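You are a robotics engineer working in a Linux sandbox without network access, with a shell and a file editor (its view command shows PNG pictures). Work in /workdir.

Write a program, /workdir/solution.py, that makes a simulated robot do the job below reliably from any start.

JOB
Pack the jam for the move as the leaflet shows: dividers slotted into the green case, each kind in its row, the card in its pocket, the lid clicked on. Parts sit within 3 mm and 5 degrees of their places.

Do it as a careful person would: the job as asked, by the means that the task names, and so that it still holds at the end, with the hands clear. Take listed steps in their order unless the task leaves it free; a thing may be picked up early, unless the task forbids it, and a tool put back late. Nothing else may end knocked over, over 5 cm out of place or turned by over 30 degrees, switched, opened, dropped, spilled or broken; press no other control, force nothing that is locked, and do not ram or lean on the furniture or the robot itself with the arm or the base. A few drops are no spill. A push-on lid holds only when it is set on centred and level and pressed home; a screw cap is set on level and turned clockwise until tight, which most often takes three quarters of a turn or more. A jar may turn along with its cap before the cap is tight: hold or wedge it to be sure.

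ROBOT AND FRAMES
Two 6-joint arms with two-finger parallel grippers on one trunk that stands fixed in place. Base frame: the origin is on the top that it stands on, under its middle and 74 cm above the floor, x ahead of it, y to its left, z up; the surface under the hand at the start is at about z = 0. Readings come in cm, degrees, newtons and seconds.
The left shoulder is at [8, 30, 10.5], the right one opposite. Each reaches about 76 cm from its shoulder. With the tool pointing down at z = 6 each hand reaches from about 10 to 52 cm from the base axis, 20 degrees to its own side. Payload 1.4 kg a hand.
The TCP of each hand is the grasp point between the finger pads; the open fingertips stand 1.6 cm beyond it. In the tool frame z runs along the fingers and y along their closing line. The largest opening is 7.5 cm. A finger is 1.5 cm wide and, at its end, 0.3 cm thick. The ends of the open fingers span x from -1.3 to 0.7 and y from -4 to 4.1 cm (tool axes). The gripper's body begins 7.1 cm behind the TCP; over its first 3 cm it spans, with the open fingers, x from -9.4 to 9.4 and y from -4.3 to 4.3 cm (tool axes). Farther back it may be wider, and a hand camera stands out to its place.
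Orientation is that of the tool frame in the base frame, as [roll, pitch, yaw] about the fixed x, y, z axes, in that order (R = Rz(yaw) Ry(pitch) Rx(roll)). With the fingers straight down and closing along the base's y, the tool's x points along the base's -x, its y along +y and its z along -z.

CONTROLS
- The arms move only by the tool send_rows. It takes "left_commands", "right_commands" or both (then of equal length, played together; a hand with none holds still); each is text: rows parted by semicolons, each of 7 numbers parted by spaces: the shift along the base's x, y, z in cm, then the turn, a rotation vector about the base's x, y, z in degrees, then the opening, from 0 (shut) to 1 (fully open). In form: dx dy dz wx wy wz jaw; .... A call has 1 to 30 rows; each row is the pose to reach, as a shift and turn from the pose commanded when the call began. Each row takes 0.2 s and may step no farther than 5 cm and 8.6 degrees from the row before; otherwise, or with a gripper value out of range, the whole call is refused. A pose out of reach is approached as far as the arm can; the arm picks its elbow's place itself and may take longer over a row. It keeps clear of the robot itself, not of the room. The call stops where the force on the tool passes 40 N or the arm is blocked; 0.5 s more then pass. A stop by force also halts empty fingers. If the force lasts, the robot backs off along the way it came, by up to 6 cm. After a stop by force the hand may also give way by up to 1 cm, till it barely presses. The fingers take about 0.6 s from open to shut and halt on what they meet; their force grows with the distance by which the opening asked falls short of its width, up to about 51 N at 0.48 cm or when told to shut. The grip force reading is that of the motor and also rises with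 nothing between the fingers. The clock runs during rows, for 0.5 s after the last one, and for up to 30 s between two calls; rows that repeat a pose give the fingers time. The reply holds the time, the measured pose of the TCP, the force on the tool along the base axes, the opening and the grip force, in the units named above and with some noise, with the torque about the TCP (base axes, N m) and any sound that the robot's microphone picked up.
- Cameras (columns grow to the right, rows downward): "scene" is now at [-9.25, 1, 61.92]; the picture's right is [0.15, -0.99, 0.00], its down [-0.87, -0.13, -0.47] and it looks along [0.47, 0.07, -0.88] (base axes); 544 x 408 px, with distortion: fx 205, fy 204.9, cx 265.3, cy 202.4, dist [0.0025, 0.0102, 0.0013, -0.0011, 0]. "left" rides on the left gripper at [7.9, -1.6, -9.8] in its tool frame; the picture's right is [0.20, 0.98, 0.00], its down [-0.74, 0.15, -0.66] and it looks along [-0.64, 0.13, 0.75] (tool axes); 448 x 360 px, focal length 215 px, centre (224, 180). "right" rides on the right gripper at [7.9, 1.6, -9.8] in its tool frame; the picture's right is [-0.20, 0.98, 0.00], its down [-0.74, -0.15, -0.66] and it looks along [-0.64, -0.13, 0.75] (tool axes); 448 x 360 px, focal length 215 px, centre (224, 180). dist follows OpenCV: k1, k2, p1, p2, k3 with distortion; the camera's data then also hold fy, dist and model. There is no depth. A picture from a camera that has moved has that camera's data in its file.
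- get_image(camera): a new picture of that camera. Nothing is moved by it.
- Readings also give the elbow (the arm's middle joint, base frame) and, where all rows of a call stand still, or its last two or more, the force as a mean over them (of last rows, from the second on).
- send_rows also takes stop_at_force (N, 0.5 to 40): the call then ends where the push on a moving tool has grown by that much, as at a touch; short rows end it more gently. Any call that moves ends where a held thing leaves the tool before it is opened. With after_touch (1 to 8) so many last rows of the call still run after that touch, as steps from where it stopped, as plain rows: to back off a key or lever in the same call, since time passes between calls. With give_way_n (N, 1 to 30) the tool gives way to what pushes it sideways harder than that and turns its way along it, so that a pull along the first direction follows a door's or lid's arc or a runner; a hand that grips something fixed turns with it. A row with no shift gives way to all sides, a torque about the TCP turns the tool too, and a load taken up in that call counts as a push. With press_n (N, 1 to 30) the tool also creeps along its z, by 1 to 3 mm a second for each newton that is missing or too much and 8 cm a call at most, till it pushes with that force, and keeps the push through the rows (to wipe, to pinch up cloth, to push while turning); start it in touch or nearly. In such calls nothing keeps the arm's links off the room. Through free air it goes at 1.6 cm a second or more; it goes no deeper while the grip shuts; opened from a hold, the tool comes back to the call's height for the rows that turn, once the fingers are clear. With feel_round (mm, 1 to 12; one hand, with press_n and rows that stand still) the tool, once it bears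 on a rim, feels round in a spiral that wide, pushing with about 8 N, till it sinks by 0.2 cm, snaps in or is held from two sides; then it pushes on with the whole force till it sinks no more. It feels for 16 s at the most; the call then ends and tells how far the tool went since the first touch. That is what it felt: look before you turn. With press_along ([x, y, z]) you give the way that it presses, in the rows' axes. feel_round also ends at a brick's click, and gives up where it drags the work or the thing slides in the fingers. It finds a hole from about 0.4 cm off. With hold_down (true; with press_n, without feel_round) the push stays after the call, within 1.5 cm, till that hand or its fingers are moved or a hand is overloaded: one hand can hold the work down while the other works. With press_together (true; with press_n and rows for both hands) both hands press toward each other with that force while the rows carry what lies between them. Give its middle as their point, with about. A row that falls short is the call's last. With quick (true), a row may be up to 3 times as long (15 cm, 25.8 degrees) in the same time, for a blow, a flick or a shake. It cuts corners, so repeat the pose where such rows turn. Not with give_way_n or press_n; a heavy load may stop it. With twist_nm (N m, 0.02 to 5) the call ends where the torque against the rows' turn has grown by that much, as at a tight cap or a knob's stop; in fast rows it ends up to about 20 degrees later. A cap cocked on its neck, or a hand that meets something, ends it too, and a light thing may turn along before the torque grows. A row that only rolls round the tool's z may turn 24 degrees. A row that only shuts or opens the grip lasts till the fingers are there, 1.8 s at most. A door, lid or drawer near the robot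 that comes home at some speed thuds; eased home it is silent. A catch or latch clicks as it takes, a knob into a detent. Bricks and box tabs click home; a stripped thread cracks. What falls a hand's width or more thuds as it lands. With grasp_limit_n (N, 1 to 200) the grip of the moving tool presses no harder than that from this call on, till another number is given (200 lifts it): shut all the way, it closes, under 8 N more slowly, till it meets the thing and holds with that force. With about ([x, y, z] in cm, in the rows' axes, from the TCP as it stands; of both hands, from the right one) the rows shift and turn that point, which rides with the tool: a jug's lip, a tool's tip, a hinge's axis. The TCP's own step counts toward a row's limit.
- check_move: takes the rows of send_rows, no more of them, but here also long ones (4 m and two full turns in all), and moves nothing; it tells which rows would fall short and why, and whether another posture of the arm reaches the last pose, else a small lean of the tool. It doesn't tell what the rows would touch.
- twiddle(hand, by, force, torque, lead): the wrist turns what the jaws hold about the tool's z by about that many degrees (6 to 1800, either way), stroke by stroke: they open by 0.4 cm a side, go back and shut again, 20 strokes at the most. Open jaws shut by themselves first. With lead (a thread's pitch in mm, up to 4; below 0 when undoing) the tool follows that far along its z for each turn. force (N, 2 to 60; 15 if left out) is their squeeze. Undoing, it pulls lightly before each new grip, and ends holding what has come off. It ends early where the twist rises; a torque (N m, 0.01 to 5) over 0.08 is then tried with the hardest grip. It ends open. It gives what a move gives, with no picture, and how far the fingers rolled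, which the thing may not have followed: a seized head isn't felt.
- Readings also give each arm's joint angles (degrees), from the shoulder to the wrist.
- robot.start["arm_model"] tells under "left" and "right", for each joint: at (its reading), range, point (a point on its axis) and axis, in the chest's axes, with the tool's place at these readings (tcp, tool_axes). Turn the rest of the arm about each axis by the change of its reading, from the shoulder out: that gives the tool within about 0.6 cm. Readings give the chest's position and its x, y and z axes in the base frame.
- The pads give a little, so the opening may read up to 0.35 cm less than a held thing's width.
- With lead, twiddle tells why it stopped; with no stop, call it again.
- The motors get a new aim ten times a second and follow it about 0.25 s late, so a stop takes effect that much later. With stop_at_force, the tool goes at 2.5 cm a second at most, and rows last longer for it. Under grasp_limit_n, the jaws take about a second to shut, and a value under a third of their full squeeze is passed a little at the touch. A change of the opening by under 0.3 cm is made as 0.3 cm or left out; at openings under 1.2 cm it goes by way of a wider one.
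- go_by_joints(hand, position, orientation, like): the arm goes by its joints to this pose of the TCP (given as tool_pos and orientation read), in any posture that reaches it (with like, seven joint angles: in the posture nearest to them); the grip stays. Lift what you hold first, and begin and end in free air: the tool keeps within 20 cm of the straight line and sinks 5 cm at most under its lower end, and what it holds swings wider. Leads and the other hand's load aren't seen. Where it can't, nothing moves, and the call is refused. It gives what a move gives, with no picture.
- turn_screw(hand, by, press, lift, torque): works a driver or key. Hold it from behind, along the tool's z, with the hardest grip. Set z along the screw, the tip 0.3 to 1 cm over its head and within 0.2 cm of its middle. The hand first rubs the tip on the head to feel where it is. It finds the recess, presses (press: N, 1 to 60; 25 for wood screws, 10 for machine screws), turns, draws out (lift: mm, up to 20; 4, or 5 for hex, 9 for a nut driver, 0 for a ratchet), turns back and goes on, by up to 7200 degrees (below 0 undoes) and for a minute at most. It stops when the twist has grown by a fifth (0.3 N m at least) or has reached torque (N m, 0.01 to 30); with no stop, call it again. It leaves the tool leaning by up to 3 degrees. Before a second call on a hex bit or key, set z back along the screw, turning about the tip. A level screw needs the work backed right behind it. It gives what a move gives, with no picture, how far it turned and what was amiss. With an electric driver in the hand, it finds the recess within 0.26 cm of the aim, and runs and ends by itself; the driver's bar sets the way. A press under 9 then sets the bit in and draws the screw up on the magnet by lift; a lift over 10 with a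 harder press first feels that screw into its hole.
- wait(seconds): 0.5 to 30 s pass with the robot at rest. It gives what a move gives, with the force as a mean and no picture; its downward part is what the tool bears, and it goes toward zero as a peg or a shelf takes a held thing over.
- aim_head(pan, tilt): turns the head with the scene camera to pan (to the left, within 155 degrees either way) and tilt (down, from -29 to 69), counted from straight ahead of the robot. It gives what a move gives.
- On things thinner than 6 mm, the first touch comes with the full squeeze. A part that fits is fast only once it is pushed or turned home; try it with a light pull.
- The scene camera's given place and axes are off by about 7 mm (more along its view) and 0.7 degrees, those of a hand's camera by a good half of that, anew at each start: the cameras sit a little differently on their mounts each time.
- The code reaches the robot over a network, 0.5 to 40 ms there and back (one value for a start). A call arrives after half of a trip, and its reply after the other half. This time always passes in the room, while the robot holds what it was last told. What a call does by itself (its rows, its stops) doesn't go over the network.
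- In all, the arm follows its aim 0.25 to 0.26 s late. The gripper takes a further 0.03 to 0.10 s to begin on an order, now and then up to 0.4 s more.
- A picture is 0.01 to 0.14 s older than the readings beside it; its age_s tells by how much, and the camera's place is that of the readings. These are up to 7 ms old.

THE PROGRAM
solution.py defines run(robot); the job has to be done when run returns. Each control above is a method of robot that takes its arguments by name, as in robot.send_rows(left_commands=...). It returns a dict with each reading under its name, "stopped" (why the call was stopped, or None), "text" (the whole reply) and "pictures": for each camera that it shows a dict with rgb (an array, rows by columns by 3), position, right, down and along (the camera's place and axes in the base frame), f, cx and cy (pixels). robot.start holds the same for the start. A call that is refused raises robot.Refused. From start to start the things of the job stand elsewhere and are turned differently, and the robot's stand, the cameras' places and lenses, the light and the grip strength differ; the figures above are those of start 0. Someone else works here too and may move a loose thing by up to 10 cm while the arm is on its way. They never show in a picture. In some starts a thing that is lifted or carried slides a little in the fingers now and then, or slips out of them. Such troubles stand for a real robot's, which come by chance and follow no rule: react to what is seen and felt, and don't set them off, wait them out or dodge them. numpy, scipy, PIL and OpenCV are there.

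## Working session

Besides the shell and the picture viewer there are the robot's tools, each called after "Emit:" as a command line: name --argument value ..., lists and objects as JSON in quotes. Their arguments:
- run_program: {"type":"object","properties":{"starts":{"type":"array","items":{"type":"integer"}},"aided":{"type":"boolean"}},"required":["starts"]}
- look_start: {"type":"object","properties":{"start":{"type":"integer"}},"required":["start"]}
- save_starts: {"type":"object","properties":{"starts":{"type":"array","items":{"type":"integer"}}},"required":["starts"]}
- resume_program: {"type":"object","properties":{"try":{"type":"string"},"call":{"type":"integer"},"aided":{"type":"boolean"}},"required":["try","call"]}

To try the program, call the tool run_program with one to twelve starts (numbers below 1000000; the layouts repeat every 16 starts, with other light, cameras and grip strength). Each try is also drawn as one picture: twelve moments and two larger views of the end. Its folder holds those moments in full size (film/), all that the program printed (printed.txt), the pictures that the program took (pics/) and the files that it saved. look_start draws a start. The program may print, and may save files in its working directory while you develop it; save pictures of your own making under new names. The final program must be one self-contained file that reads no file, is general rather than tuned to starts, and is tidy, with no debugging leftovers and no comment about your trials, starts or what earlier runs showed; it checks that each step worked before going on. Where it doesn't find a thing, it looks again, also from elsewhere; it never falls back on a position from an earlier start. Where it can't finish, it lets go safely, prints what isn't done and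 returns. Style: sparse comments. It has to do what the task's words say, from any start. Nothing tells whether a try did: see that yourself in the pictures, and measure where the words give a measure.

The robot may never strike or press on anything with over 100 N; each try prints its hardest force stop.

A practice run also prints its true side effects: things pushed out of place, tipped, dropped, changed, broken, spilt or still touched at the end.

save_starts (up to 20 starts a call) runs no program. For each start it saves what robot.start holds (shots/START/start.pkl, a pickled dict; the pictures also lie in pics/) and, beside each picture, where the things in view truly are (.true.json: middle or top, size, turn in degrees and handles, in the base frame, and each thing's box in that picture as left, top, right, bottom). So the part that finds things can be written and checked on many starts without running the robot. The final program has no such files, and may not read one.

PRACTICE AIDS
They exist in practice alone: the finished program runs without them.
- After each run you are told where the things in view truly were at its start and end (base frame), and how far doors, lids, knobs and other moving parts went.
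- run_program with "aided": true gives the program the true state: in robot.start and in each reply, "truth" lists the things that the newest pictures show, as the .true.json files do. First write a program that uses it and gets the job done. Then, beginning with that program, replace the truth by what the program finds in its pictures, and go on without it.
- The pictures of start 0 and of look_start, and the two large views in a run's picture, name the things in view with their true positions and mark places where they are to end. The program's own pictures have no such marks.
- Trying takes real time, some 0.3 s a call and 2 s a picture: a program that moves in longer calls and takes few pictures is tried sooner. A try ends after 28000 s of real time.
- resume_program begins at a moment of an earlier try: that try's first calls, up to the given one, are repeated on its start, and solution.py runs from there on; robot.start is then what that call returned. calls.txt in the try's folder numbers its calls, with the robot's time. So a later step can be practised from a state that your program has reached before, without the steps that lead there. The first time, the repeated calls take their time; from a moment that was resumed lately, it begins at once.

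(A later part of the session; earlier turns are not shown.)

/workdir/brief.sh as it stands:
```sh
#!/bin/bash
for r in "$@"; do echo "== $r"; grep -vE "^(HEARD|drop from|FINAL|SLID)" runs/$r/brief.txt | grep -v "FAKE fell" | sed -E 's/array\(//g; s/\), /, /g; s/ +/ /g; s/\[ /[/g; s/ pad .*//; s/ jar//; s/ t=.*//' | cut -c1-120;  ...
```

Emit:
run_program --starts '[16,18,19,21,22,23,24,25]' --aided true

```text
start 16: the program ran to its end; ended at 749 s after 581 calls; force stops 0; side effects: none; picture: runs/027_start16/film.png
truly, at the start (base frame, cm): jam case middle [27.1, 15.1, 2.6], turned -90.0 degrees; white divider middle [36.7, -4.5, 3.0], turned 155.0 degrees; blue divider middle [34.2, -9.9, 3.0], turned 155.0 degrees; white divider middle [35.4, -7.2, 3.0], turned 155.0 degrees; blue divider middle [32.9, -12.7, 3.0], turned 155.0 degrees; fragile card middle [31.6, -15.4, 4.2], turned 155.0 degrees; cherry jam jar middle [24.1, 32.4, 3.4], turned -98.0 degrees; cherry jam jar middle [43.3, 37.4, 3.4], turned 53.0 degrees; peach jam jar middle [34.2, 34.0, 3.4], turned -115.0 degrees; peach jam jar middle [14.2, 47.1, 3.4], turned -55.0 degrees; peach jam jar middle [34.7, 46.8, 3.4], turned -75.0 degrees; fig jam jar middle [0.3, 18.0, 3.4], turned -115.0 degrees; fig jam jar middle [25.7, 54.9, 3.4], turned 25.0 degrees; fig jam jar middle [10.9, 9.5, 3.4], turned -38.0 degrees; clear lid middle [27.7, -33.6, 2.8], turned -169.0 degrees; slotted block middle [34.2, -9.9, 1.1], turned -115.0 degrees
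truly, at the end (base frame, cm): jam case middle [27.1, 15.1, 2.6], turned -90.0 degrees; white divider middle [30.7, 15.1, 2.6], turned 90.0 degrees; blue divider middle [27.8, 12.2, 2.6], turned -180.0 degrees; white divider middle [24.8, 15.1, 2.6], turned 90.0 degrees; blue divider middle [27.6, 18.0, 2.6], turned 180.0 degrees; fragile card middle [17.5, 15.0, 3.8], turned -90.0 degrees; cherry jam jar middle [33.6, 20.9, 3.8], turned -173.0 degrees; cherry jam jar middle [33.6, 15.1, 3.8], turned 94.0 degrees; cherry jam jar middle [33.6, 9.2, 3.8], turned 0.0 degrees; peach jam jar middle [27.7, 15.1, 3.8], turned -160.0 degrees; peach jam jar middle [27.8, 21.0, 3.8], turned 169.0 degrees; peach jam jar middle [27.8, 9.3, 3.8], turned -149.0 degrees; fig jam jar middle [21.7, 20.9, 3.8], turned -71.0 degrees; fig jam jar middle [21.8, 15.1, 3.8], turned -65.0 degrees; fig jam jar middle [21.7, 9.2, 3.8], turned -10.0 degrees; clear lid middle [27.7, 15.1, 7.2], turned -90.0 degrees
FINAL  w5 b11 w5 b11 f14/3 cj10 cj0 cj0 pj0 pj10 pj14 fj14 fj0 fj10 c0
 1 drops 1 troubles
END t=749/925

start 18: the program ran to its end; ended at 810 s after 643 calls; force stops 0; side effects: none; picture: runs/027_start18/film.png
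truly, at the start (base frame, cm): jam case middle [37.5, -16.7, 2.6], turned 13.0 degrees; white divider middle [34.5, -33.7, 3.0], turned -166.0 degrees; blue divider middle [36.0, -39.5, 3.0], turned -166.0 degrees; white divider middle [35.3, -36.6, 3.0], turned -166.0 degrees; blue divider middle [36.8, -42.4, 3.0], turned -166.0 degrees; fragile card middle [37.5, -45.3, 4.2], turned -166.0 degrees; cherry jam jar middle [21.6, 24.3, 3.4], turned 51.0 degrees; cherry jam jar middle [18.8, -10.5, 3.4], turned -86.0 degrees; cherry jam jar middle [35.5, 7.9, 3.4], turned -13.0 degrees; peach jam jar middle [8.7, 5.9, 3.4], turned 17.0 degrees; peach jam jar middle [59.4, 9.5, 3.4], turned -24.0 degrees; peach jam jar middle [18.1, 0.9, 3.4], turned -10.0 degrees; fig jam jar middle [37.1, -0.2, 3.4], turned -88.0 degrees; fig jam jar middle [30.7, 31.1, 3.4], turned 121.0 degrees; fig jam jar middle [38.9, 17.2, 3.4], turned 42.0 degrees; clear lid middle [33.6, -62.6, 2.8], turned 9.0 degrees
truly, at the end (base frame, cm): jam case middle [37.6, -16.7, 2.6], turned 13.0 degrees; white divider middle [36.8, -13.3, 2.6], turned -167.0 degrees; blue divider middle [40.4, -15.5, 2.6], turned -77.0 degrees; white divider middle [38.1, -19.0, 2.6], turned -167.0 degrees; blue divider middle [34.6, -16.8, 2.6], turned -77.0 degrees; fragile card middle [39.8, -26.1, 3.8], turned -167.0 degrees; cherry jam jar middle [41.8, -9.0, 3.8], turned 4.0 degrees; cherry jam jar middle [30.3, -11.7, 3.8], turned -101.0 degrees; cherry jam jar middle [36.0, -10.4, 3.8], turned -15.0 degrees; peach jam jar middle [37.5, -16.1, 3.8], turned -44.0 degrees; peach jam jar middle [43.3, -14.8, 3.8], turned -114.0 degrees; peach jam jar middle [31.7, -17.6, 3.8], turned -41.0 degrees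; fig jam jar middle [39.0, -21.9, 3.8], turned -119.0 degrees; fig jam jar middle [33.1, -23.3, 3.8], turned -30.0 degrees; fig jam jar middle [44.5, -20.5, 3.8], turned -4.0 degrees; clear lid middle [37.4, -16.1, 7.2], turned 13.0 degrees
FINAL  w6 b8 w3 b2 f5 cj10 cj9 cj14 pj4 pj9 pj16 fj21 fj12 fj6 c7
 0 drops 0 troubles
END t=810/1027

start 19: the program ran to its end; ended at 777 s after 611 calls; force stops 0; side effects: none; picture: runs/027_start19/film.png
truly, at the start (base frame, cm): jam case middle [35.4, -3.4, 2.6], turned 89.0 degrees; white divider middle [39.4, -20.6, 3.0], turned 176.0 degrees; blue divider middle [39.1, -26.6, 3.0], turned 176.0 degrees; white divider middle [39.2, -23.6, 3.0], turned 176.0 degrees; blue divider middle [38.9, -29.6, 3.0], turned 176.0 degrees; fragile card middle [38.7, -32.6, 4.2], turned 176.0 degrees; cherry jam jar middle [25.6, 34.2, 3.4], turned 83.0 degrees; cherry jam jar middle [33.6, 11.9, 3.4], turned 15.0 degrees; cherry jam jar middle [38.1, 36.8, 3.4], turned -149.0 degrees; peach jam jar middle [28.5, 24.7, 3.4], turned 140.0 degrees; peach jam jar middle [54.7, 18.9, 3.4], turned -16.0 degrees; peach jam jar middle [51.0, 36.2, 3.4], turned -102.0 degrees; fig jam jar middle [43.4, 12.2, 3.4], turned 139.0 degrees; fig jam jar middle [17.4, -18.1, 3.4], turned 58.0 degrees; fig jam jar middle [5.8, 8.4, 3.4], turned 96.0 degrees; clear lid middle [34.4, -52.2, 2.8], turned 47.0 degrees
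truly, at the end (base frame, cm): jam case middle [35.4, -3.4, 2.6], turned 89.0 degrees; white divider middle [31.8, -3.3, 2.6], turned -91.0 degrees; blue divider middle [34.8, -0.4, 2.6], turned 180.0 degrees; white divider middle [37.7, -3.4, 2.6], turned -91.0 degrees; blue divider middle [34.7, -6.3, 2.6], turned 180.0 degrees; fragile card middle [44.9, -3.6, 3.8], turned -91.0 degrees; cherry jam jar middle [28.8, -9.3, 3.8], turned 21.0 degrees; cherry jam jar middle [28.9, -3.4, 3.8], turned 13.0 degrees; cherry jam jar middle [28.9, 2.7, 3.8], turned 163.0 degrees; peach jam jar middle [35.0, 2.6, 3.8], turned 108.0 degrees; peach jam jar middle [34.8, -9.3, 3.8], turned -36.0 degrees; peach jam jar middle [34.8, -3.4, 3.8], turned -149.0 degrees; fig jam jar middle [40.8, 2.4, 3.8], turned 122.0 degrees; fig jam jar middle [40.6, -9.5, 3.8], turned 86.0 degrees; fig jam jar middle [40.7, -3.5, 3.8], turned 168.0 degrees; clear lid middle [34.8, -3.4, 7.2], turned 89.0 degrees
FINAL  w6 b7 w6 b6 f20/3 cj11 cj11 cj14 pj13 pj10 pj1 fj1 fj11 fj1 c1
 0 drops 1 troubles
END t=777/979

start 21: the program ran to its end; ended at 845 s after 643 calls; force stops 0; side effects: none; picture: runs/027_start21/film.png
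truly, at the start (base frame, cm): jam case middle [24.5, -16.1, 2.6], turned -72.0 degrees; white divider middle [31.9, -34.1, 3.0], turned 170.0 degrees; blue divider middle [30.9, -40.0, 3.0], turned 170.0 degrees; white divider middle [31.4, -37.0, 3.0], turned 170.0 degrees; blue divider middle [30.4, -42.9, 3.0], turned 170.0 degrees; cherry jam jar middle [38.6, 30.6, 3.4], turned 168.0 degrees; cherry jam jar middle [35.4, 9.0, 3.4], turned 51.0 degrees; cherry jam jar middle [48.1, 17.7, 3.4], turned -122.0 degrees; peach jam jar middle [9.0, 11.8, 3.4], turned 18.0 degrees; peach jam jar middle [32.9, 1.1, 3.4], turned -75.0 degrees; peach jam jar middle [34.3, 21.9, 3.4], turned 45.0 degrees; fig jam jar middle [44.4, -1.5, 3.4], turned 108.0 degrees; fig jam jar middle [44.7, -24.3, 3.4], turned 134.0 degrees; fig jam jar middle [44.8, -11.4, 3.4], turned 54.0 degrees; clear lid middle [34.8, -63.2, 2.8], turned 178.0 degrees; slotted block middle [30.9, -40.0, 1.1], turned -100.0 degrees
truly, at the end (base frame, cm): jam case middle [24.5, -16.0, 2.6], turned -72.0 degrees; white divider middle [27.9, -15.0, 2.6], turned -72.0 degrees; blue divider middle [26.0, -18.6, 2.6], turned -163.0 degrees; white divider middle [22.2, -16.8, 2.6], turned -72.0 degrees; blue divider middle [24.2, -13.1, 2.6], turned -163.0 degrees; fragile card middle [15.3, -19.0, 3.8], turned -73.0 degrees; cherry jam jar middle [29.0, -8.5, 3.8], turned 114.0 degrees; cherry jam jar middle [32.5, -19.6, 3.8], turned 26.0 degrees; cherry jam jar middle [30.7, -14.1, 3.8], turned -161.0 degrees; peach jam jar middle [26.9, -21.4, 3.8], turned -39.0 degrees; peach jam jar middle [25.1, -15.8, 3.8], turned -100.0 degrees; peach jam jar middle [23.3, -10.1, 3.8], turned -9.0 degrees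; fig jam jar middle [21.1, -23.2, 3.8], turned 113.0 degrees; fig jam jar middle [19.4, -17.6, 3.8], turned 168.0 degrees; fig jam jar middle [17.7, -12.0, 3.8], turned 89.0 degrees; clear lid middle [25.1, -15.9, 7.2], turned -73.0 degrees
FINAL  w10 b3 w10 b10 f3 cj19 cj1 cj11 pj3 pj3 pj12 fj19 fj7 fj7 c9
 1 drops 2 troubles
END t=845/1015

start 22: the program ran to its end; ended at 881 s after 682 calls; force stops 0; side effects: none; picture: runs/027_start22/film.png
truly, at the start (base frame, cm): jam case middle [21.6, 2.7, 2.6], turned -1.0 degrees; white divider middle [31.2, -12.9, 3.0], turned 158.0 degrees; blue divider middle [28.9, -18.4, 3.0], turned 158.0 degrees; white divider middle [30.0, -15.6, 3.0], turned 158.0 degrees; blue divider middle [27.7, -21.2, 3.0], turned 158.0 degrees; fragile card middle [26.6, -24.0, 4.2], turned 158.0 degrees; cherry jam jar middle [53.7, 48.6, 3.4], turned 113.0 degrees; cherry jam jar middle [30.9, 23.9, 3.4], turned 53.0 degrees; cherry jam jar middle [37.6, -2.5, 3.4], turned 7.0 degrees; peach jam jar middle [16.1, 47.3, 3.4], turned 14.0 degrees; peach jam jar middle [35.8, 11.4, 3.4], turned -11.0 degrees; peach jam jar middle [24.5, 47.5, 3.4], turned -55.0 degrees; fig jam jar middle [45.8, 14.1, 3.4], turned -169.0 degrees; fig jam jar middle [16.1, 23.0, 3.4], turned -130.0 degrees; fig jam jar middle [42.3, 34.7, 3.4], turned 3.0 degrees; clear lid middle [39.6, -44.9, 2.8], turned 150.0 degrees
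truly, at the end (base frame, cm): jam case middle [21.6, 2.7, 2.6], turned -1.0 degrees; white divider middle [21.6, 6.3, 2.6], turned 180.0 degrees; blue divider middle [24.5, 3.2, 2.6], turned -91.0 degrees; white divider middle [21.5, 0.3, 2.6], turned 179.0 degrees; blue divider middle [18.7, 3.3, 2.6], turned -91.0 degrees; fragile card middle [21.4, -7.0, 3.8], turned 179.0 degrees; cherry jam jar middle [15.7, 9.3, 3.8], turned 24.0 degrees; cherry jam jar middle [21.7, 9.3, 3.8], turned 10.0 degrees; cherry jam jar middle [27.5, 9.2, 3.8], turned 8.0 degrees; peach jam jar middle [21.7, 3.3, 3.8], turned -119.0 degrees; peach jam jar middle [27.6, 3.2, 3.8], turned -25.0 degrees; peach jam jar middle [15.7, 3.5, 3.8], turned 155.0 degrees; fig jam jar middle [27.4, -2.7, 3.8], turned 162.0 degrees; fig jam jar middle [15.7, -2.4, 3.8], turned 141.0 degrees; fig jam jar middle [21.6, -2.5, 3.8], turned -69.0 degrees; clear lid middle [21.6, 3.3, 7.2], turned 179.0 degrees
FINAL  w8 b8 w8 b6 f3 cj11 cj10 cj15 pj9 pj9 pj10 fj1 fj13 fj14 c1
 0 drops 1 troubles
END t=881/1117

start 23: the program ran to its end; ended at 848 s after 648 calls; force stops 0; side effects: none; picture: runs/027_start23/film.png
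truly, at the start (base frame, cm): jam case middle [31.5, -19.3, 2.6], turned -88.0 degrees; white divider middle [33.2, -32.8, 3.0], turned -175.0 degrees; blue divider middle [33.7, -38.7, 3.0], turned -175.0 degrees; white divider middle [33.4, -35.7, 3.0], turned -175.0 degrees; blue divider middle [33.9, -41.7, 3.0], turned -175.0 degrees; fragile card middle [34.2, -44.7, 4.2], turned -175.0 degrees; cherry jam jar middle [39.0, 10.3, 3.4], turned 112.0 degrees; cherry jam jar middle [12.0, -8.1, 3.4], turned 155.0 degrees; cherry jam jar middle [62.6, 11.9, 3.4], turned 97.0 degrees; peach jam jar middle [30.0, 15.2, 3.4], turned 51.0 degrees; peach jam jar middle [14.9, 11.1, 3.4], turned 98.0 degrees; peach jam jar middle [52.2, 20.7, 3.4], turned -149.0 degrees; fig jam jar middle [23.4, 4.2, 3.4], turned -37.0 degrees; fig jam jar middle [43.2, -0.1, 3.4], turned -113.0 degrees; fig jam jar middle [39.5, 22.6, 3.4], turned -47.0 degrees; clear lid middle [15.6, -56.3, 2.8], turned -5.0 degrees
truly, at the end (base frame, cm): jam case middle [31.5, -19.3, 2.6], turned -88.0 degrees; white divider middle [35.1, -19.2, 2.6], turned -88.0 degrees; blue divider middle [32.2, -22.2, 2.6], turned -178.0 degrees; white divider middle [29.2, -19.4, 2.6], turned -89.0 degrees; blue divider middle [32.1, -16.3, 2.6], turned -178.0 degrees; fragile card middle [21.9, -19.6, 3.8], turned -88.0 degrees; cherry jam jar middle [37.8, -13.2, 3.8], turned 114.0 degrees; cherry jam jar middle [37.9, -19.1, 3.8], turned 97.0 degrees; cherry jam jar middle [38.2, -24.8, 3.8], turned -36.0 degrees; peach jam jar middle [31.9, -13.4, 3.8], turned 39.0 degrees; peach jam jar middle [32.1, -19.3, 3.8], turned 56.0 degrees; peach jam jar middle [32.2, -25.1, 3.8], turned 94.0 degrees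; fig jam jar middle [26.1, -19.4, 3.8], turned -64.0 degrees; fig jam jar middle [26.0, -13.6, 3.8], turned -111.0 degrees; fig jam jar middle [26.4, -25.3, 3.8], turned 150.0 degrees; clear lid middle [32.1, -19.3, 7.2], turned 91.0 degrees
FINAL  w6 b3 w5 b11 f10 cj3 cj10 cj17 pj2 pj2 pj13 fj13 fj1 fj8 c2
 0 drops 0 troubles
END t=848/1055

start 24: the program ran to its end; ended at 911 s after 676 calls; force stops 0; side effects: none; picture: runs/027_start24/film.png
truly, at the start (base frame, cm): jam case middle [33.5, -8.2, 2.6], turned -91.0 degrees; white divider middle [30.6, -22.4, 3.0], turned 175.0 degrees; blue divider middle [30.1, -28.3, 3.0], turned 175.0 degrees; white divider middle [30.3, -25.4, 3.0], turned 175.0 degrees; blue divider middle [29.8, -31.3, 3.0], turned 175.0 degrees; fragile card middle [29.6, -34.3, 4.2], turned 175.0 degrees; cherry jam jar middle [35.5, 17.4, 3.4], turned 116.0 degrees; cherry jam jar middle [56.5, 13.6, 3.4], turned 75.0 degrees; cherry jam jar middle [44.8, 25.9, 3.4], turned 110.0 degrees; peach jam jar middle [49.8, 36.1, 3.4], turned -23.0 degrees; peach jam jar middle [27.9, 17.5, 3.4], turned 5.0 degrees; peach jam jar middle [32.9, 29.8, 3.4], turned 142.0 degrees; fig jam jar middle [18.8, 21.1, 3.4], turned 33.0 degrees; fig jam jar middle [15.8, -1.0, 3.4], turned -81.0 degrees; fig jam jar middle [20.4, 11.3, 3.4], turned 154.0 degrees; clear lid middle [36.7, -52.7, 2.8], turned -138.0 degrees
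truly, at the end (base frame, cm): jam case middle [33.6, -8.2, 2.6], turned -90.0 degrees; white divider middle [37.2, -8.2, 2.6], turned -91.0 degrees; blue divider middle [34.2, -11.1, 2.6], turned 180.0 degrees; white divider middle [31.3, -8.2, 2.6], turned -90.0 degrees; blue divider middle [34.2, -5.3, 2.6], turned 180.0 degrees; fragile card middle [23.7, -8.2, 3.8], turned -90.0 degrees; cherry jam jar middle [40.1, -8.2, 3.8], turned 87.0 degrees; cherry jam jar middle [40.1, -14.0, 3.8], turned 75.0 degrees; cherry jam jar middle [40.1, -2.2, 3.8], turned 65.0 degrees; peach jam jar middle [34.2, -8.1, 3.8], turned -83.0 degrees; peach jam jar middle [34.2, -14.0, 3.8], turned -10.0 degrees; peach jam jar middle [34.3, -2.2, 3.8], turned 100.0 degrees; fig jam jar middle [28.2, -14.0, 3.8], turned 3.0 degrees; fig jam jar middle [28.2, -8.1, 3.8], turned -125.0 degrees; fig jam jar middle [28.4, -2.0, 3.8], turned 154.0 degrees; clear lid middle [34.2, -8.2, 7.2], turned -90.0 degrees
FINAL  w5 b5 w5 b5 f20/4 cj0 cj10 cj10 pj10 pj10 pj14 fj14 fj14 fj32 c0
 2 drops 2 troubles
END t=911/1128

start 25: the program ran to its end; ended at 804 s after 632 calls; force stops 0; side effects: none; picture: runs/027_start25/film.png
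truly, at the start (base frame, cm): jam case middle [36.2, 22.2, 2.6], turned -179.0 degrees; white divider middle [32.3, 6.7, 3.0], turned 179.0 degrees; blue divider middle [32.2, 0.7, 3.0], turned 179.0 degrees; white divider middle [32.3, 3.7, 3.0], turned 179.0 degrees; blue divider middle [32.2, -2.3, 3.0], turned 179.0 degrees; fragile card middle [32.1, -5.3, 4.2], turned 179.0 degrees; cherry jam jar middle [6.7, 51.1, 3.4], turned -83.0 degrees; cherry jam jar middle [21.9, 49.2, 3.4], turned -166.0 degrees; cherry jam jar middle [29.2, 38.7, 3.4], turned 117.0 degrees; peach jam jar middle [19.8, 61.2, 3.4], turned 120.0 degrees; peach jam jar middle [21.6, 24.6, 3.4], turned -96.0 degrees; peach jam jar middle [52.2, 51.1, 3.4], turned 56.0 degrees; fig jam jar middle [41.7, 39.2, 3.4], turned -94.0 degrees; fig jam jar middle [34.6, 47.5, 3.4], turned 158.0 degrees; fig jam jar middle [33.0, 57.9, 3.4], turned -118.0 degrees; clear lid middle [44.7, -22.8, 2.8], turned -47.0 degrees
truly, at the end (base frame, cm): jam case middle [36.2, 22.2, 2.6], turned -179.0 degrees; white divider middle [36.2, 18.6, 2.6], turned -179.0 degrees; blue divider middle [33.2, 21.5, 2.6], turned 91.0 degrees; white divider middle [36.1, 24.5, 2.6], turned -179.0 degrees; blue divider middle [39.1, 21.6, 2.6], turned 91.0 degrees; fragile card middle [35.9, 31.9, 3.8], turned -179.0 degrees; cherry jam jar middle [30.3, 15.6, 3.8], turned 142.0 degrees; cherry jam jar middle [36.3, 15.7, 3.8], turned 91.0 degrees; cherry jam jar middle [42.3, 15.7, 3.8], turned 43.0 degrees; peach jam jar middle [30.2, 21.4, 3.8], turned 2.0 degrees; peach jam jar middle [36.1, 21.6, 3.8], turned -139.0 degrees; peach jam jar middle [42.1, 21.7, 3.8], turned -2.0 degrees; fig jam jar middle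 [41.9, 27.6, 3.8], turned -107.0 degrees; fig jam jar middle [35.9, 27.5, 3.8], turned 175.0 degrees; fig jam jar middle [30.1, 27.4, 3.8], turned -161.0 degrees; clear lid middle [36.2, 21.6, 7.2], turned -179.0 degrees
FINAL  w8 b8 w8 b8 f13 cj11 cj1 cj14 pj15 pj11 pj1 fj11 fj21 fj11 c1
 0 drops 0 troubles
END t=804/1036
```

```bash
cd /workdir; ./brief.sh 027_start16 027_start19 027_start21 027_start22 027_start24; tail -75 runs/027_start24/debug.txt | cut -c1-200
```

```text
== 027_start16
STOP 252 stopped in row 7 (left hand): the held thing left the tool; the comman
DROP 253 left cherry [43.57 37.31 0. ]
TROUBLE 253 the cherry slipped out of the fingers
LOCATED 270 cherry ([42.5, 39.5, 3.4], [0., 0., 1.], None) | true [-0.11 -0.04 0. ] tilt 0/0
== 027_start19
TROUBLE 519 the left arm has no free way
== 027_start21
STOP 396 stopped in row 6 (right hand): the held thing left the tool; the comma
DROP 397 right peach [9.5 11.68 0. ]
TROUBLE 397 the peach slipped out of the fingers
LOCATED 412 peach ([9.7, 11.1, 3.4], [0., 0., 1.], None) | true [-0.98 0.54 0. ] tilt 0/0
TROUBLE 506 the fig is not where it was
LOCATED 526 fig ([45.8, -0.1, 3.4], [0., 0., 1.], None) | true [-1.42 -1.36 0. ] tilt 0/0
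== 027_start22
TROUBLE 361 the peach is not where it was
LOCATED 388 peach ([20.3, 39. , 3.4], [0., 0., 1.], None) | true [3.03 -0.63 0. ] tilt 0/0
== 027_start24
STOP 96 stopped in row 5 (right hand): the held thing left the tool; the comma
DROP 97 right white divider [31.02 -25.18 0. ]
TROUBLE 97 the white divider slipped out of the fingers
LOCATED 116 lid ([31.7, -52.3, 2.8], [0., 0., 1.], None) | true [-0.88 -0.11 0. ] tilt 0/0
LOCATED 127 white divider ([31. , -25.1, 3. ], [0., 0., 1.], 'rack') | true [-0.66 -0.32 0. ] tilt 0/0
STOP 372 stopped in row 5 (left hand): the held thing left the tool; the comman
DROP 373 left peach [33.12 30.62 0. ]
TROUBLE 373 the peach slipped out of the fingers
LOCATED 390 peach ([32.8, 30.7, 3.4], [0., 0., 1.], None) | true [0.03 -0.7 0. ] tilt 0/0
  settle 0.10 lift 0.93 [0. 0. 0.]
 GRASP 591 4.38
  593 refit fig jar [-0.04 -0.    0.05  0.03 -0.14  0.  ] 0.83/68 z 8.28 | true [-28.54 -15.8   11.5 ] err [ 0.04 -0.23 -0.17] yaw 0.0 tilt 3.0/2.9
 PUT 593 width 4.38
  595 see case [-0.06 -0.04 -0.09 -0.26  0.41  0.06] [-0.   -0.03 -0.05] 0.88/86
  595 refit fig jar [-0.01 -0.01  0.01  0.02 -0.13  0.  ] 0.91/75 z 7.95 | true [ 6.1  -6.09 11.4 ] err [-0.03 -0.07  0.05] yaw 0.0 tilt 1.0/0.7
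  settle 0.32 lift 2.30 [0. 0. 0.]
  597 see case [-0.02 -0.02 -0.05 -0.15  0.14 -0.05] [-0.02 -0.    0.01] 0.82/83
  597 refit fig jar [-0.02 -0.    0.01  0.03 -0.04  0.  ] 0.89/73 z 5.86 | true [ 6.  -6.1  9.3] err [ 0.02 -0.11  0.04] yaw 0.0 tilt 0.0/0.3
  settle 0.04 lift 1.23 [ 0.12  0.07 -0.01]
  601 see case [ 0.   -0.02 -0.04 -0.07  0.02 -0.06] [-0.02  0.    0.02] 0.83/85
  601 refit fig jar [-0.02 -0.    0.01  0.02 -0.03  0.  ] 0.89/73 z 5.79 | true [ 5.89 -5.9   9.2 ] err [ 0.01 -0.05  0.01] yaw 0.0 tilt 0.0/0.1
  settle 0.06 lift 1.23 [ 0.12  0.07 -0.01]
  604 see case [-0.   -0.   -0.05 -0.07  0.07  0.06] [-0.02 -0.03 -0.07] 0.79/71
  604 refit fig jar [-0.01 -0.01  0.01  0.02 -0.13  0.  ] 0.92/68 z 0.76 | true [ 5.89 -5.9   4.2 ] err [ 0.02 -0.09  0.04] yaw 0.0 tilt 0.0/0.2
  settle 0.07 lift 1.14 [ 0.12  0.07 -0.01]
  608 see case [ 0.01 -0.02 -0.04 -0.13  0.06 -0.08] [-0.04  0.01  0.  ] 0.77/66
  608 refit fig jar [ 0.14 -0.17 -0.   -0.02 -0.01  0.  ] 0.94/65 z 0.40 | true [ 6.1  -6.09  3.8 ] err [ 0.2  -0.19  0.  ] yaw 0.0 tilt 1.0/0.0
 MISFIT held fig jar [ 0.14 -0.17 -0.   -0.02 -0.01  0.  ] 0.94  | true [ 6.1  -6.09  3.8 ] err [ 0.09 -0.05  0.04] yaw 0.0 tilt 1.0/0.5
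  settle 0.05 lift 1.27 [ 0.12  0.07 -0.01]
  612 see case [ 0.    0.01 -0.03 -0.01  0.04  0.02] [-0.02 -0.02 -0.02] 0.77/66
  612 refit fig jar [ 0.06 -0.1  -0.   -0.02 -0.01  0.  ] 0.97/68 z 0.40 | true [ 6.  -6.1  3.8] err [ 0.1 -0.2  0. ] yaw 0.0 tilt 0.0/0.0
 MISFIT held fig jar [ 0.06 -0.1  -0.   -0.02 -0.01  0.  ] 0.97  | true [ 6.  -6.1  3.8] err [ 0.09 -0.19  0.07] yaw 0.0 tilt 0.0/0.2
  settle 0.06 lift 0.86 [ 0.12  0.07 -0.01]
  615 see case [-0.02  0.01 -0.02  0.06  0.1   0.03] [ 0.01 -0.02  0.01] 0.71/65
  615 refit fig jar [-0.15 -0.11 -0.   -0.02 -0.01  0.  ] 0.92/66 z 0.40 | true [ 5.6 -6.2  3.8] err [-0.3 -0.3  0. ] yaw 0.0 tilt 1.0/0.0
 MISFIT held fig jar [-0.15 -0.11 -0.   -0.02 -0.01  0.  ] 0.92  | true [ 5.6 -6.2  3.8] err [-0.07 -0.26  0.08] yaw 0.0 tilt 1.0/0.6
  settle 0.08 lift 1.11 [ 0.13  0.02 -0.06]
  620 see case [ 0.01  0.   -0.03 -0.05  0.01  0.02] [-0.02 -0.01 -0.04] 0.76/68
  620 refit fig jar [ 0.17  0.04 -0.   -0.02 -0.01  0.  ] 0.94/65 z 0.40 | true [ 6.  -6.   3.8] err [ 0.1 -0.1  0. ] yaw 0.0 tilt 0.0/0.0
 MISFIT held fig jar [ 0.17  0.04 -0.   -0.02 -0.01  0.  ] 0.94  | true [ 6.  -6.   3.8] err [-0.01 -0.23  0.07] yaw 0.0 tilt 0.0/0.3
  622 see case [-0.   -0.   -0.02 -0.06  0.04  0.02] [-0.01 -0.01 -0.03] 0.72/63
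  622 refit fig jar [ 0.24  0.06 -0.   -0.02  0.   -0.  ] 0.82/78 z 0.40 | true [ 6.  -6.   3.8] err [ 0.1 -0.1  0. ] yaw 0.0 tilt 0.0/0.0
 MISFIT fig jar [ 0.24  0.06 -0.   -0.02  0.   -0.  ] 0.82  | true [ 6.  -6.   3.8] err [ 0.1 -0.1  0. ] yaw 0.0 tilt 0.0/0.0
 GRASP 623 4.41
  settle 0.04 lift 1.16 [ 0.09  0.07 -0.05]
  628 see case [ 0.   -0.01 -0.02 -0.01  0.01 -0.08] [-0.02  0.02  0.06] 0.78/69
  628 refit fig jar [ 0.06 -0.14 -0.   -0.02 -0.01  0.  ] 0.86/63 z 0.40 | true [ 5.9 -6.2  3.8] err [-0.  -0.3  0. ] yaw 0.0 tilt 0.0/0.0
 MISFIT held fig jar [ 0.06 -0.14 -0.   -0.02 -0.01  0.  ] 0.86  | true [ 5.9 -6.2  3.8] err [-0.09 -0.14  0.  ] yaw 0.0 tilt 0.0/0.4
  settle 0.05 lift 0.83 [ 0.09  0.07 -0.05]
  632 see case [-0.   -0.02 -0.01 -0.03  0.01 -0.05] [-0.    0.02  0.04] 0.77/70
  632 refit fig jar [-0.02 -0.02 -0.   -0.02 -0.01  0.  ] 0.78/57 z 0.40 | true [ 5.8 -6.   3.8] err [-0.1 -0.1  0. ] yaw 0.0 tilt 0.0/0.0
 MISFIT held fig jar [-0.02 -0.02 -0.   -0.02 -0.01  0.  ] 0.78  | true [ 5.8 -6.   3.8] err [-0.09 -0.1   0.01] yaw 0.0 tilt 0.0/0.2
  634 see case [ 0.   -0.01 -0.01 -0.03 -0.01 -0.05] [-0.01  0.02  0.04] 0.72/62
  634 refit fig jar [ 0.06 -0.   -0.   -0.02 -0.    0.  ] 0.87/82 z 0.40 | true [ 5.8 -6.   3.8] err [-0.1 -0.1  0. ] yaw 0.0 tilt 0.0/0.0
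 MISFIT fig jar [ 0.06 -0.   -0.   -0.02 -0.    0.  ] 0.87  | true [ 5.8 -6.   3.8] err [-0.1 -0.1  0. ] yaw 0.0 tilt 0.0/0.0
  636 see case [-0.03 -0.03 -0.03 -0.07  0.16 -0.07] [0.01 0.02 0.08] 0.82/83
  636 refit fig jar [-0.02  0.01 -0.   -0.02 -0.    0.  ] 0.91/97 z 0.40 | true [ 5.8 -6.   3.8] err [-0.1 -0.1  0. ] yaw 0.0 tilt 0.0/0.0
 DONE fig jar [-0.02  0.01 -0.   -0.02 -0.    0.  ] 0.91  | true [ 5.8 -6.   3.8] err [-0.1 -0.1  0. ] yaw 0.0 tilt 0.0/0.0
 CKPT 636
PLAN 1.5 right lid (np.int64(0), np.int64(4)) t=852/1050
  639 see lid [ 0.01 -0.01  0.12  0.07 -0.37 -0.01] [-0.04  0.1  -0.12] 0.98/137
  641 see lid [-0.01 -0.01  0.05  0.28 -0.19 -0.03] [ 0.02  0.06 -0.01] 0.99/132
  settle 0.23 lift -2.73 [0. 0. 0.]
  643 see lid [ 0.    0.01  0.01  0.29 -0.2   0.01] [-0.01 -0.   -0.04] 0.99/124
  settle 0.11 lift -0.52 [0. 0. 0.]
 GRASP 645 1.57
  647 refit lid [ 0.03 -0.   -0.01  0.01  0.61  0.04] 0.85/91 z 7.98 | true [44.1 -3.3 10.8] err [-0.08 -0.57  0.02] yaw -0.4 tilt 0.0/0.1
 PUT 647 width 1.57
  649 see case [-0.09  0.04 -0.02 -0.08 -0.04 -0.07] [ 0.14 -0.01  0.05] 0.70/502
  649 refit lid [ 0.01 -0.    0.    0.04  0.22  0.  ] 0.68/73 z 8.32 | true [-0.3 -0.3 11.2] err [-0.05 -0.05  0.08] yaw -0.8 tilt 0.0/0.3
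  settle 0.39 lift 0.70 [0. 0. 0.]
  651 see case [-0.01  0.03 -0.01 -0.14 -0.27 -0.02] [ 0.04 -0.02  0.04] 0.74/538
  651 refit lid [ 0.01  0.    0.    0.08  0.24 -0.01] 0.67/72 z 6.16 | true [0.1 0.2 9. ] err [0.06 0.07 0.04] yaw -0.2 tilt 0.0/0.1
  settle 0.06 lift 1.37 [0. 0. 0.]
  653 see case [ 0.    0.   -0.02 -0.16 -0.27 -0.04] [0.03 0.01 0.06] 0.71/517
  653 refit lid [ 0.02 -0.    0.    0.05  0.2  -0.01] 0.68/73 z 6.16 | true [0.1 0.1 9. ] err [0.08 0.07 0.04] yaw -0.8 tilt 0.0/0.2
  settle 0.07 lift 1.37 [0. 0. 0.]
  655 see case [-0.01  0.01  0.   -0.2  -0.28 -0.03] [ 0.03 -0.01  0.06] 0.68/483
  655 refit lid [ 0.   -0.    0.02  0.05  0.27 -0.04] 0.67/72 z 4.68 | true [0.  0.  7.5] err [0.06 0.04 0.02] yaw -0.2 tilt 0.0/0.1
HEARD 662 heard: snap [-1.8, -2.2, 24.6] [0.2, 1.0, 0.0]
  668 see case [ 0.    0.01  0.01 -0.06 -0.3   0.03] [ 0.03 -0.   -0.01] 0.67/490
  668 refit lid [-0.05 -0.07 -0.06 -0.17 -0.19  0.14] 0.68/93 z 4.35 | true [0.  0.  7.2] err [0.   0.   0.05] yaw 0.0 tilt 0.0/0.0
 DONE lid [-0.05 -0.07 -0.06 -0.17 -0.19  0.14] 0.68  | true [0.  0.  7.2] err [0.   0.   0.05] yaw 0.0 tilt 0.0/0.0
FINAL  w5 b5 w5 b5 f20/4 cj0 cj10 cj10 pj10 pj10 pj14 fj14 fj14 fj32 c0
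```

View /workdir/runs/027_start24/film.png

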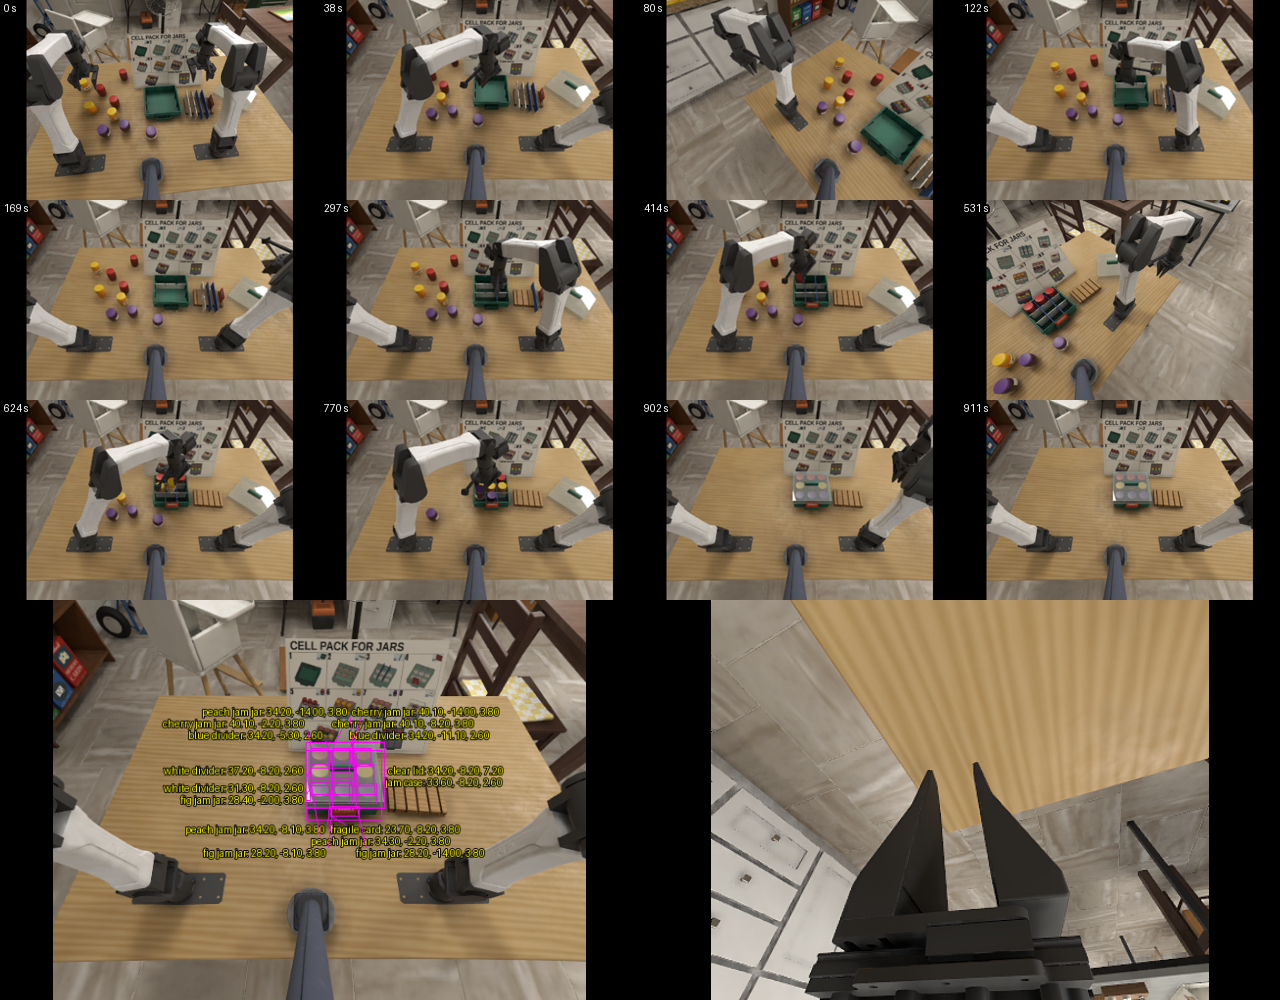

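```bash
cd /workdir; grep -E "DONE|MISFIT" runs/027_start24/debug.txt | grep fig | cut -c1-170; echo; for r in runs/027_*; do echo $r; grep -E "DONE" $r/debug.txt | awk '{print}' | sed -E 's/ +/ /g; s/\[ /[/g' | grep -E "card" | cut -c1-170; done; for r in runs/027_*; do echo $r $(grep -c "MISFIT held" $r/debug.txt) $(grep -c GRASP $r/debug.txt); done
```

```text
 MISFIT held fig jar [ 0.04 -0.13 -0.   -0.01  0.   -0.  ] 0.95  | true [-0.  -6.1  3.8] err [-0.03 -0.11  0.06] yaw 0.0 tilt 0.0/0.3
 MISFIT held fig jar [-0.   -0.01 -0.   -0.01  0.01  0.  ] 0.99  | true [-0.01 -6.    3.8 ] err [ 0.01 -0.15  0.08] yaw 0.0 tilt 0.0/0.2
 MISFIT fig jar [-0.02 -0.03 -0.   -0.01  0.01  0.  ] 0.93  | true [-0.01 -6.    3.8 ] err [-0.01 -0.1   0.  ] yaw 0.0 tilt 0.0/0.0
 DONE fig jar [-0.03 -0.01 -0.   -0.02 -0.    0.  ] 0.86  | true [-0.01 -6.    3.8 ] err [-0.01 -0.1   0.  ] yaw 0.0 tilt 0.0/0.0
 MISFIT held fig jar [-0.07  0.01 -0.   -0.01  0.01 -0.  ] 0.92  | true [-6.01 -5.91  3.8 ] err [-0.06 -0.08  0.08] yaw 0.0 tilt 0.0/0.2
 MISFIT fig jar [-0.09  0.02 -0.   -0.01  0.01 -0.  ] 0.79  | true [-6.01 -5.91  3.8 ] err [-0.11 -0.01  0.  ] yaw 0.0 tilt 0.0/0.0
 DONE fig jar [-0.12  0.11 -0.   -0.01 -0.   -0.  ] 0.89  | true [-6.01 -5.91  3.8 ] err [-0.11 -0.01  0.  ] yaw 0.0 tilt 0.0/0.0
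 MISFIT held fig jar [ 0.14 -0.17 -0.   -0.02 -0.01  0.  ] 0.94  | true [ 6.1  -6.09  3.8 ] err [ 0.09 -0.05  0.04] yaw 0.0 tilt 1.0/0.5
 MISFIT held fig jar [ 0.06 -0.1  -0.   -0.02 -0.01  0.  ] 0.97  | true [ 6.  -6.1  3.8] err [ 0.09 -0.19  0.07] yaw 0.0 tilt 0.0/0.2
 MISFIT held fig jar [-0.15 -0.11 -0.   -0.02 -0.01  0.  ] 0.92  | true [ 5.6 -6.2  3.8] err [-0.07 -0.26  0.08] yaw 0.0 tilt 1.0/0.6
 MISFIT held fig jar [ 0.17  0.04 -0.   -0.02 -0.01  0.  ] 0.94  | true [ 6.  -6.   3.8] err [-0.01 -0.23  0.07] yaw 0.0 tilt 0.0/0.3
 MISFIT fig jar [ 0.24  0.06 -0.   -0.02  0.   -0.  ] 0.82  | true [ 6.  -6.   3.8] err [ 0.1 -0.1  0. ] yaw 0.0 tilt 0.0/0.0
 MISFIT held fig jar [ 0.06 -0.14 -0.   -0.02 -0.01  0.  ] 0.86  | true [ 5.9 -6.2  3.8] err [-0.09 -0.14  0.  ] yaw 0.0 tilt 0.0/0.4
 MISFIT held fig jar [-0.02 -0.02 -0.   -0.02 -0.01  0.  ] 0.78  | true [ 5.8 -6.   3.8] err [-0.09 -0.1   0.01] yaw 0.0 tilt 0.0/0.2
 MISFIT fig jar [ 0.06 -0.   -0.   -0.02 -0.    0.  ] 0.87  | true [ 5.8 -6.   3.8] err [-0.1 -0.1  0. ] yaw 0.0 tilt 0.0/0.0
 DONE fig jar [-0.02  0.01 -0.   -0.02 -0.    0.  ] 0.91  | true [ 5.8 -6.   3.8] err [-0.1 -0.1  0. ] yaw 0.0 tilt 0.0/0.0

runs/027_start16
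 DONE card [-0. 0.01 -0.09 -0.9 -0.13 -0.04] 0.66 | true [0.1 -10.2 3.8] err [0.1 0.07 0. ] yaw 0.0 tilt 3.0/0.0
runs/027_start18
 DONE card [0.05 0.07 -0.05 -0.94 0.44 -0.27] 0.88 | true [0.13 -10.28 3.8 ] err [0.13 -0.01 0. ] yaw 0.0 tilt 1.0/0.0
runs/027_start19
 DONE card [-0.03 0.01 -0.16 -2.27 -0.04 0.1 ] 0.84 | true [-0.03 -10.1 3.8 ] err [-0.03 0.17 0. ] yaw 0.0 tilt 3.0/0.0
runs/027_start21
 DONE card [-0.02 -0.04 -0.13 0.89 0.03 -0.43] 0.95 | true [-0.08 -10.25 3.8 ] err [-0.08 0.02 0. ] yaw -1.0 tilt 0.0/0.0
runs/027_start22
 DONE card [-0.01 -0.1 -0.08 0.7 0.29 -0.19] 0.85 | true [-0.03 -10.3 3.8 ] err [-0.03 -0.03 0. ] yaw 0.0 tilt 0.0/0.0
runs/027_start23
 DONE card [-0. 0. -0.11 0.04 0.1 -0.21] 0.80 | true [-0.04 -10.2 3.8 ] err [-0.04 0.07 0. ] yaw 0.0 tilt 0.0/0.0
runs/027_start24
 DONE card [-0.03 0.05 0.04 -1.24 -0.37 0.01] 0.43 | true [0.17 -10.5 3.8 ] err [0.17 -0.23 0. ] yaw 0.0 tilt 4.0/0.0
runs/027_start25
 DONE card [0.01 -0.08 -0.09 0.61 -0.23 0.26] 0.80 | true [0.13 -10.3 3.8 ] err [0.13 -0.03 0. ] yaw 0.0 tilt 0.0/0.0
runs/027_start16 16 18
runs/027_start18 25 21
runs/027_start19 24 15
runs/027_start21 21 19
runs/027_start22 23 19
runs/027_start23 23 21
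runs/027_start24 24 19
runs/027_start25 17 17
```

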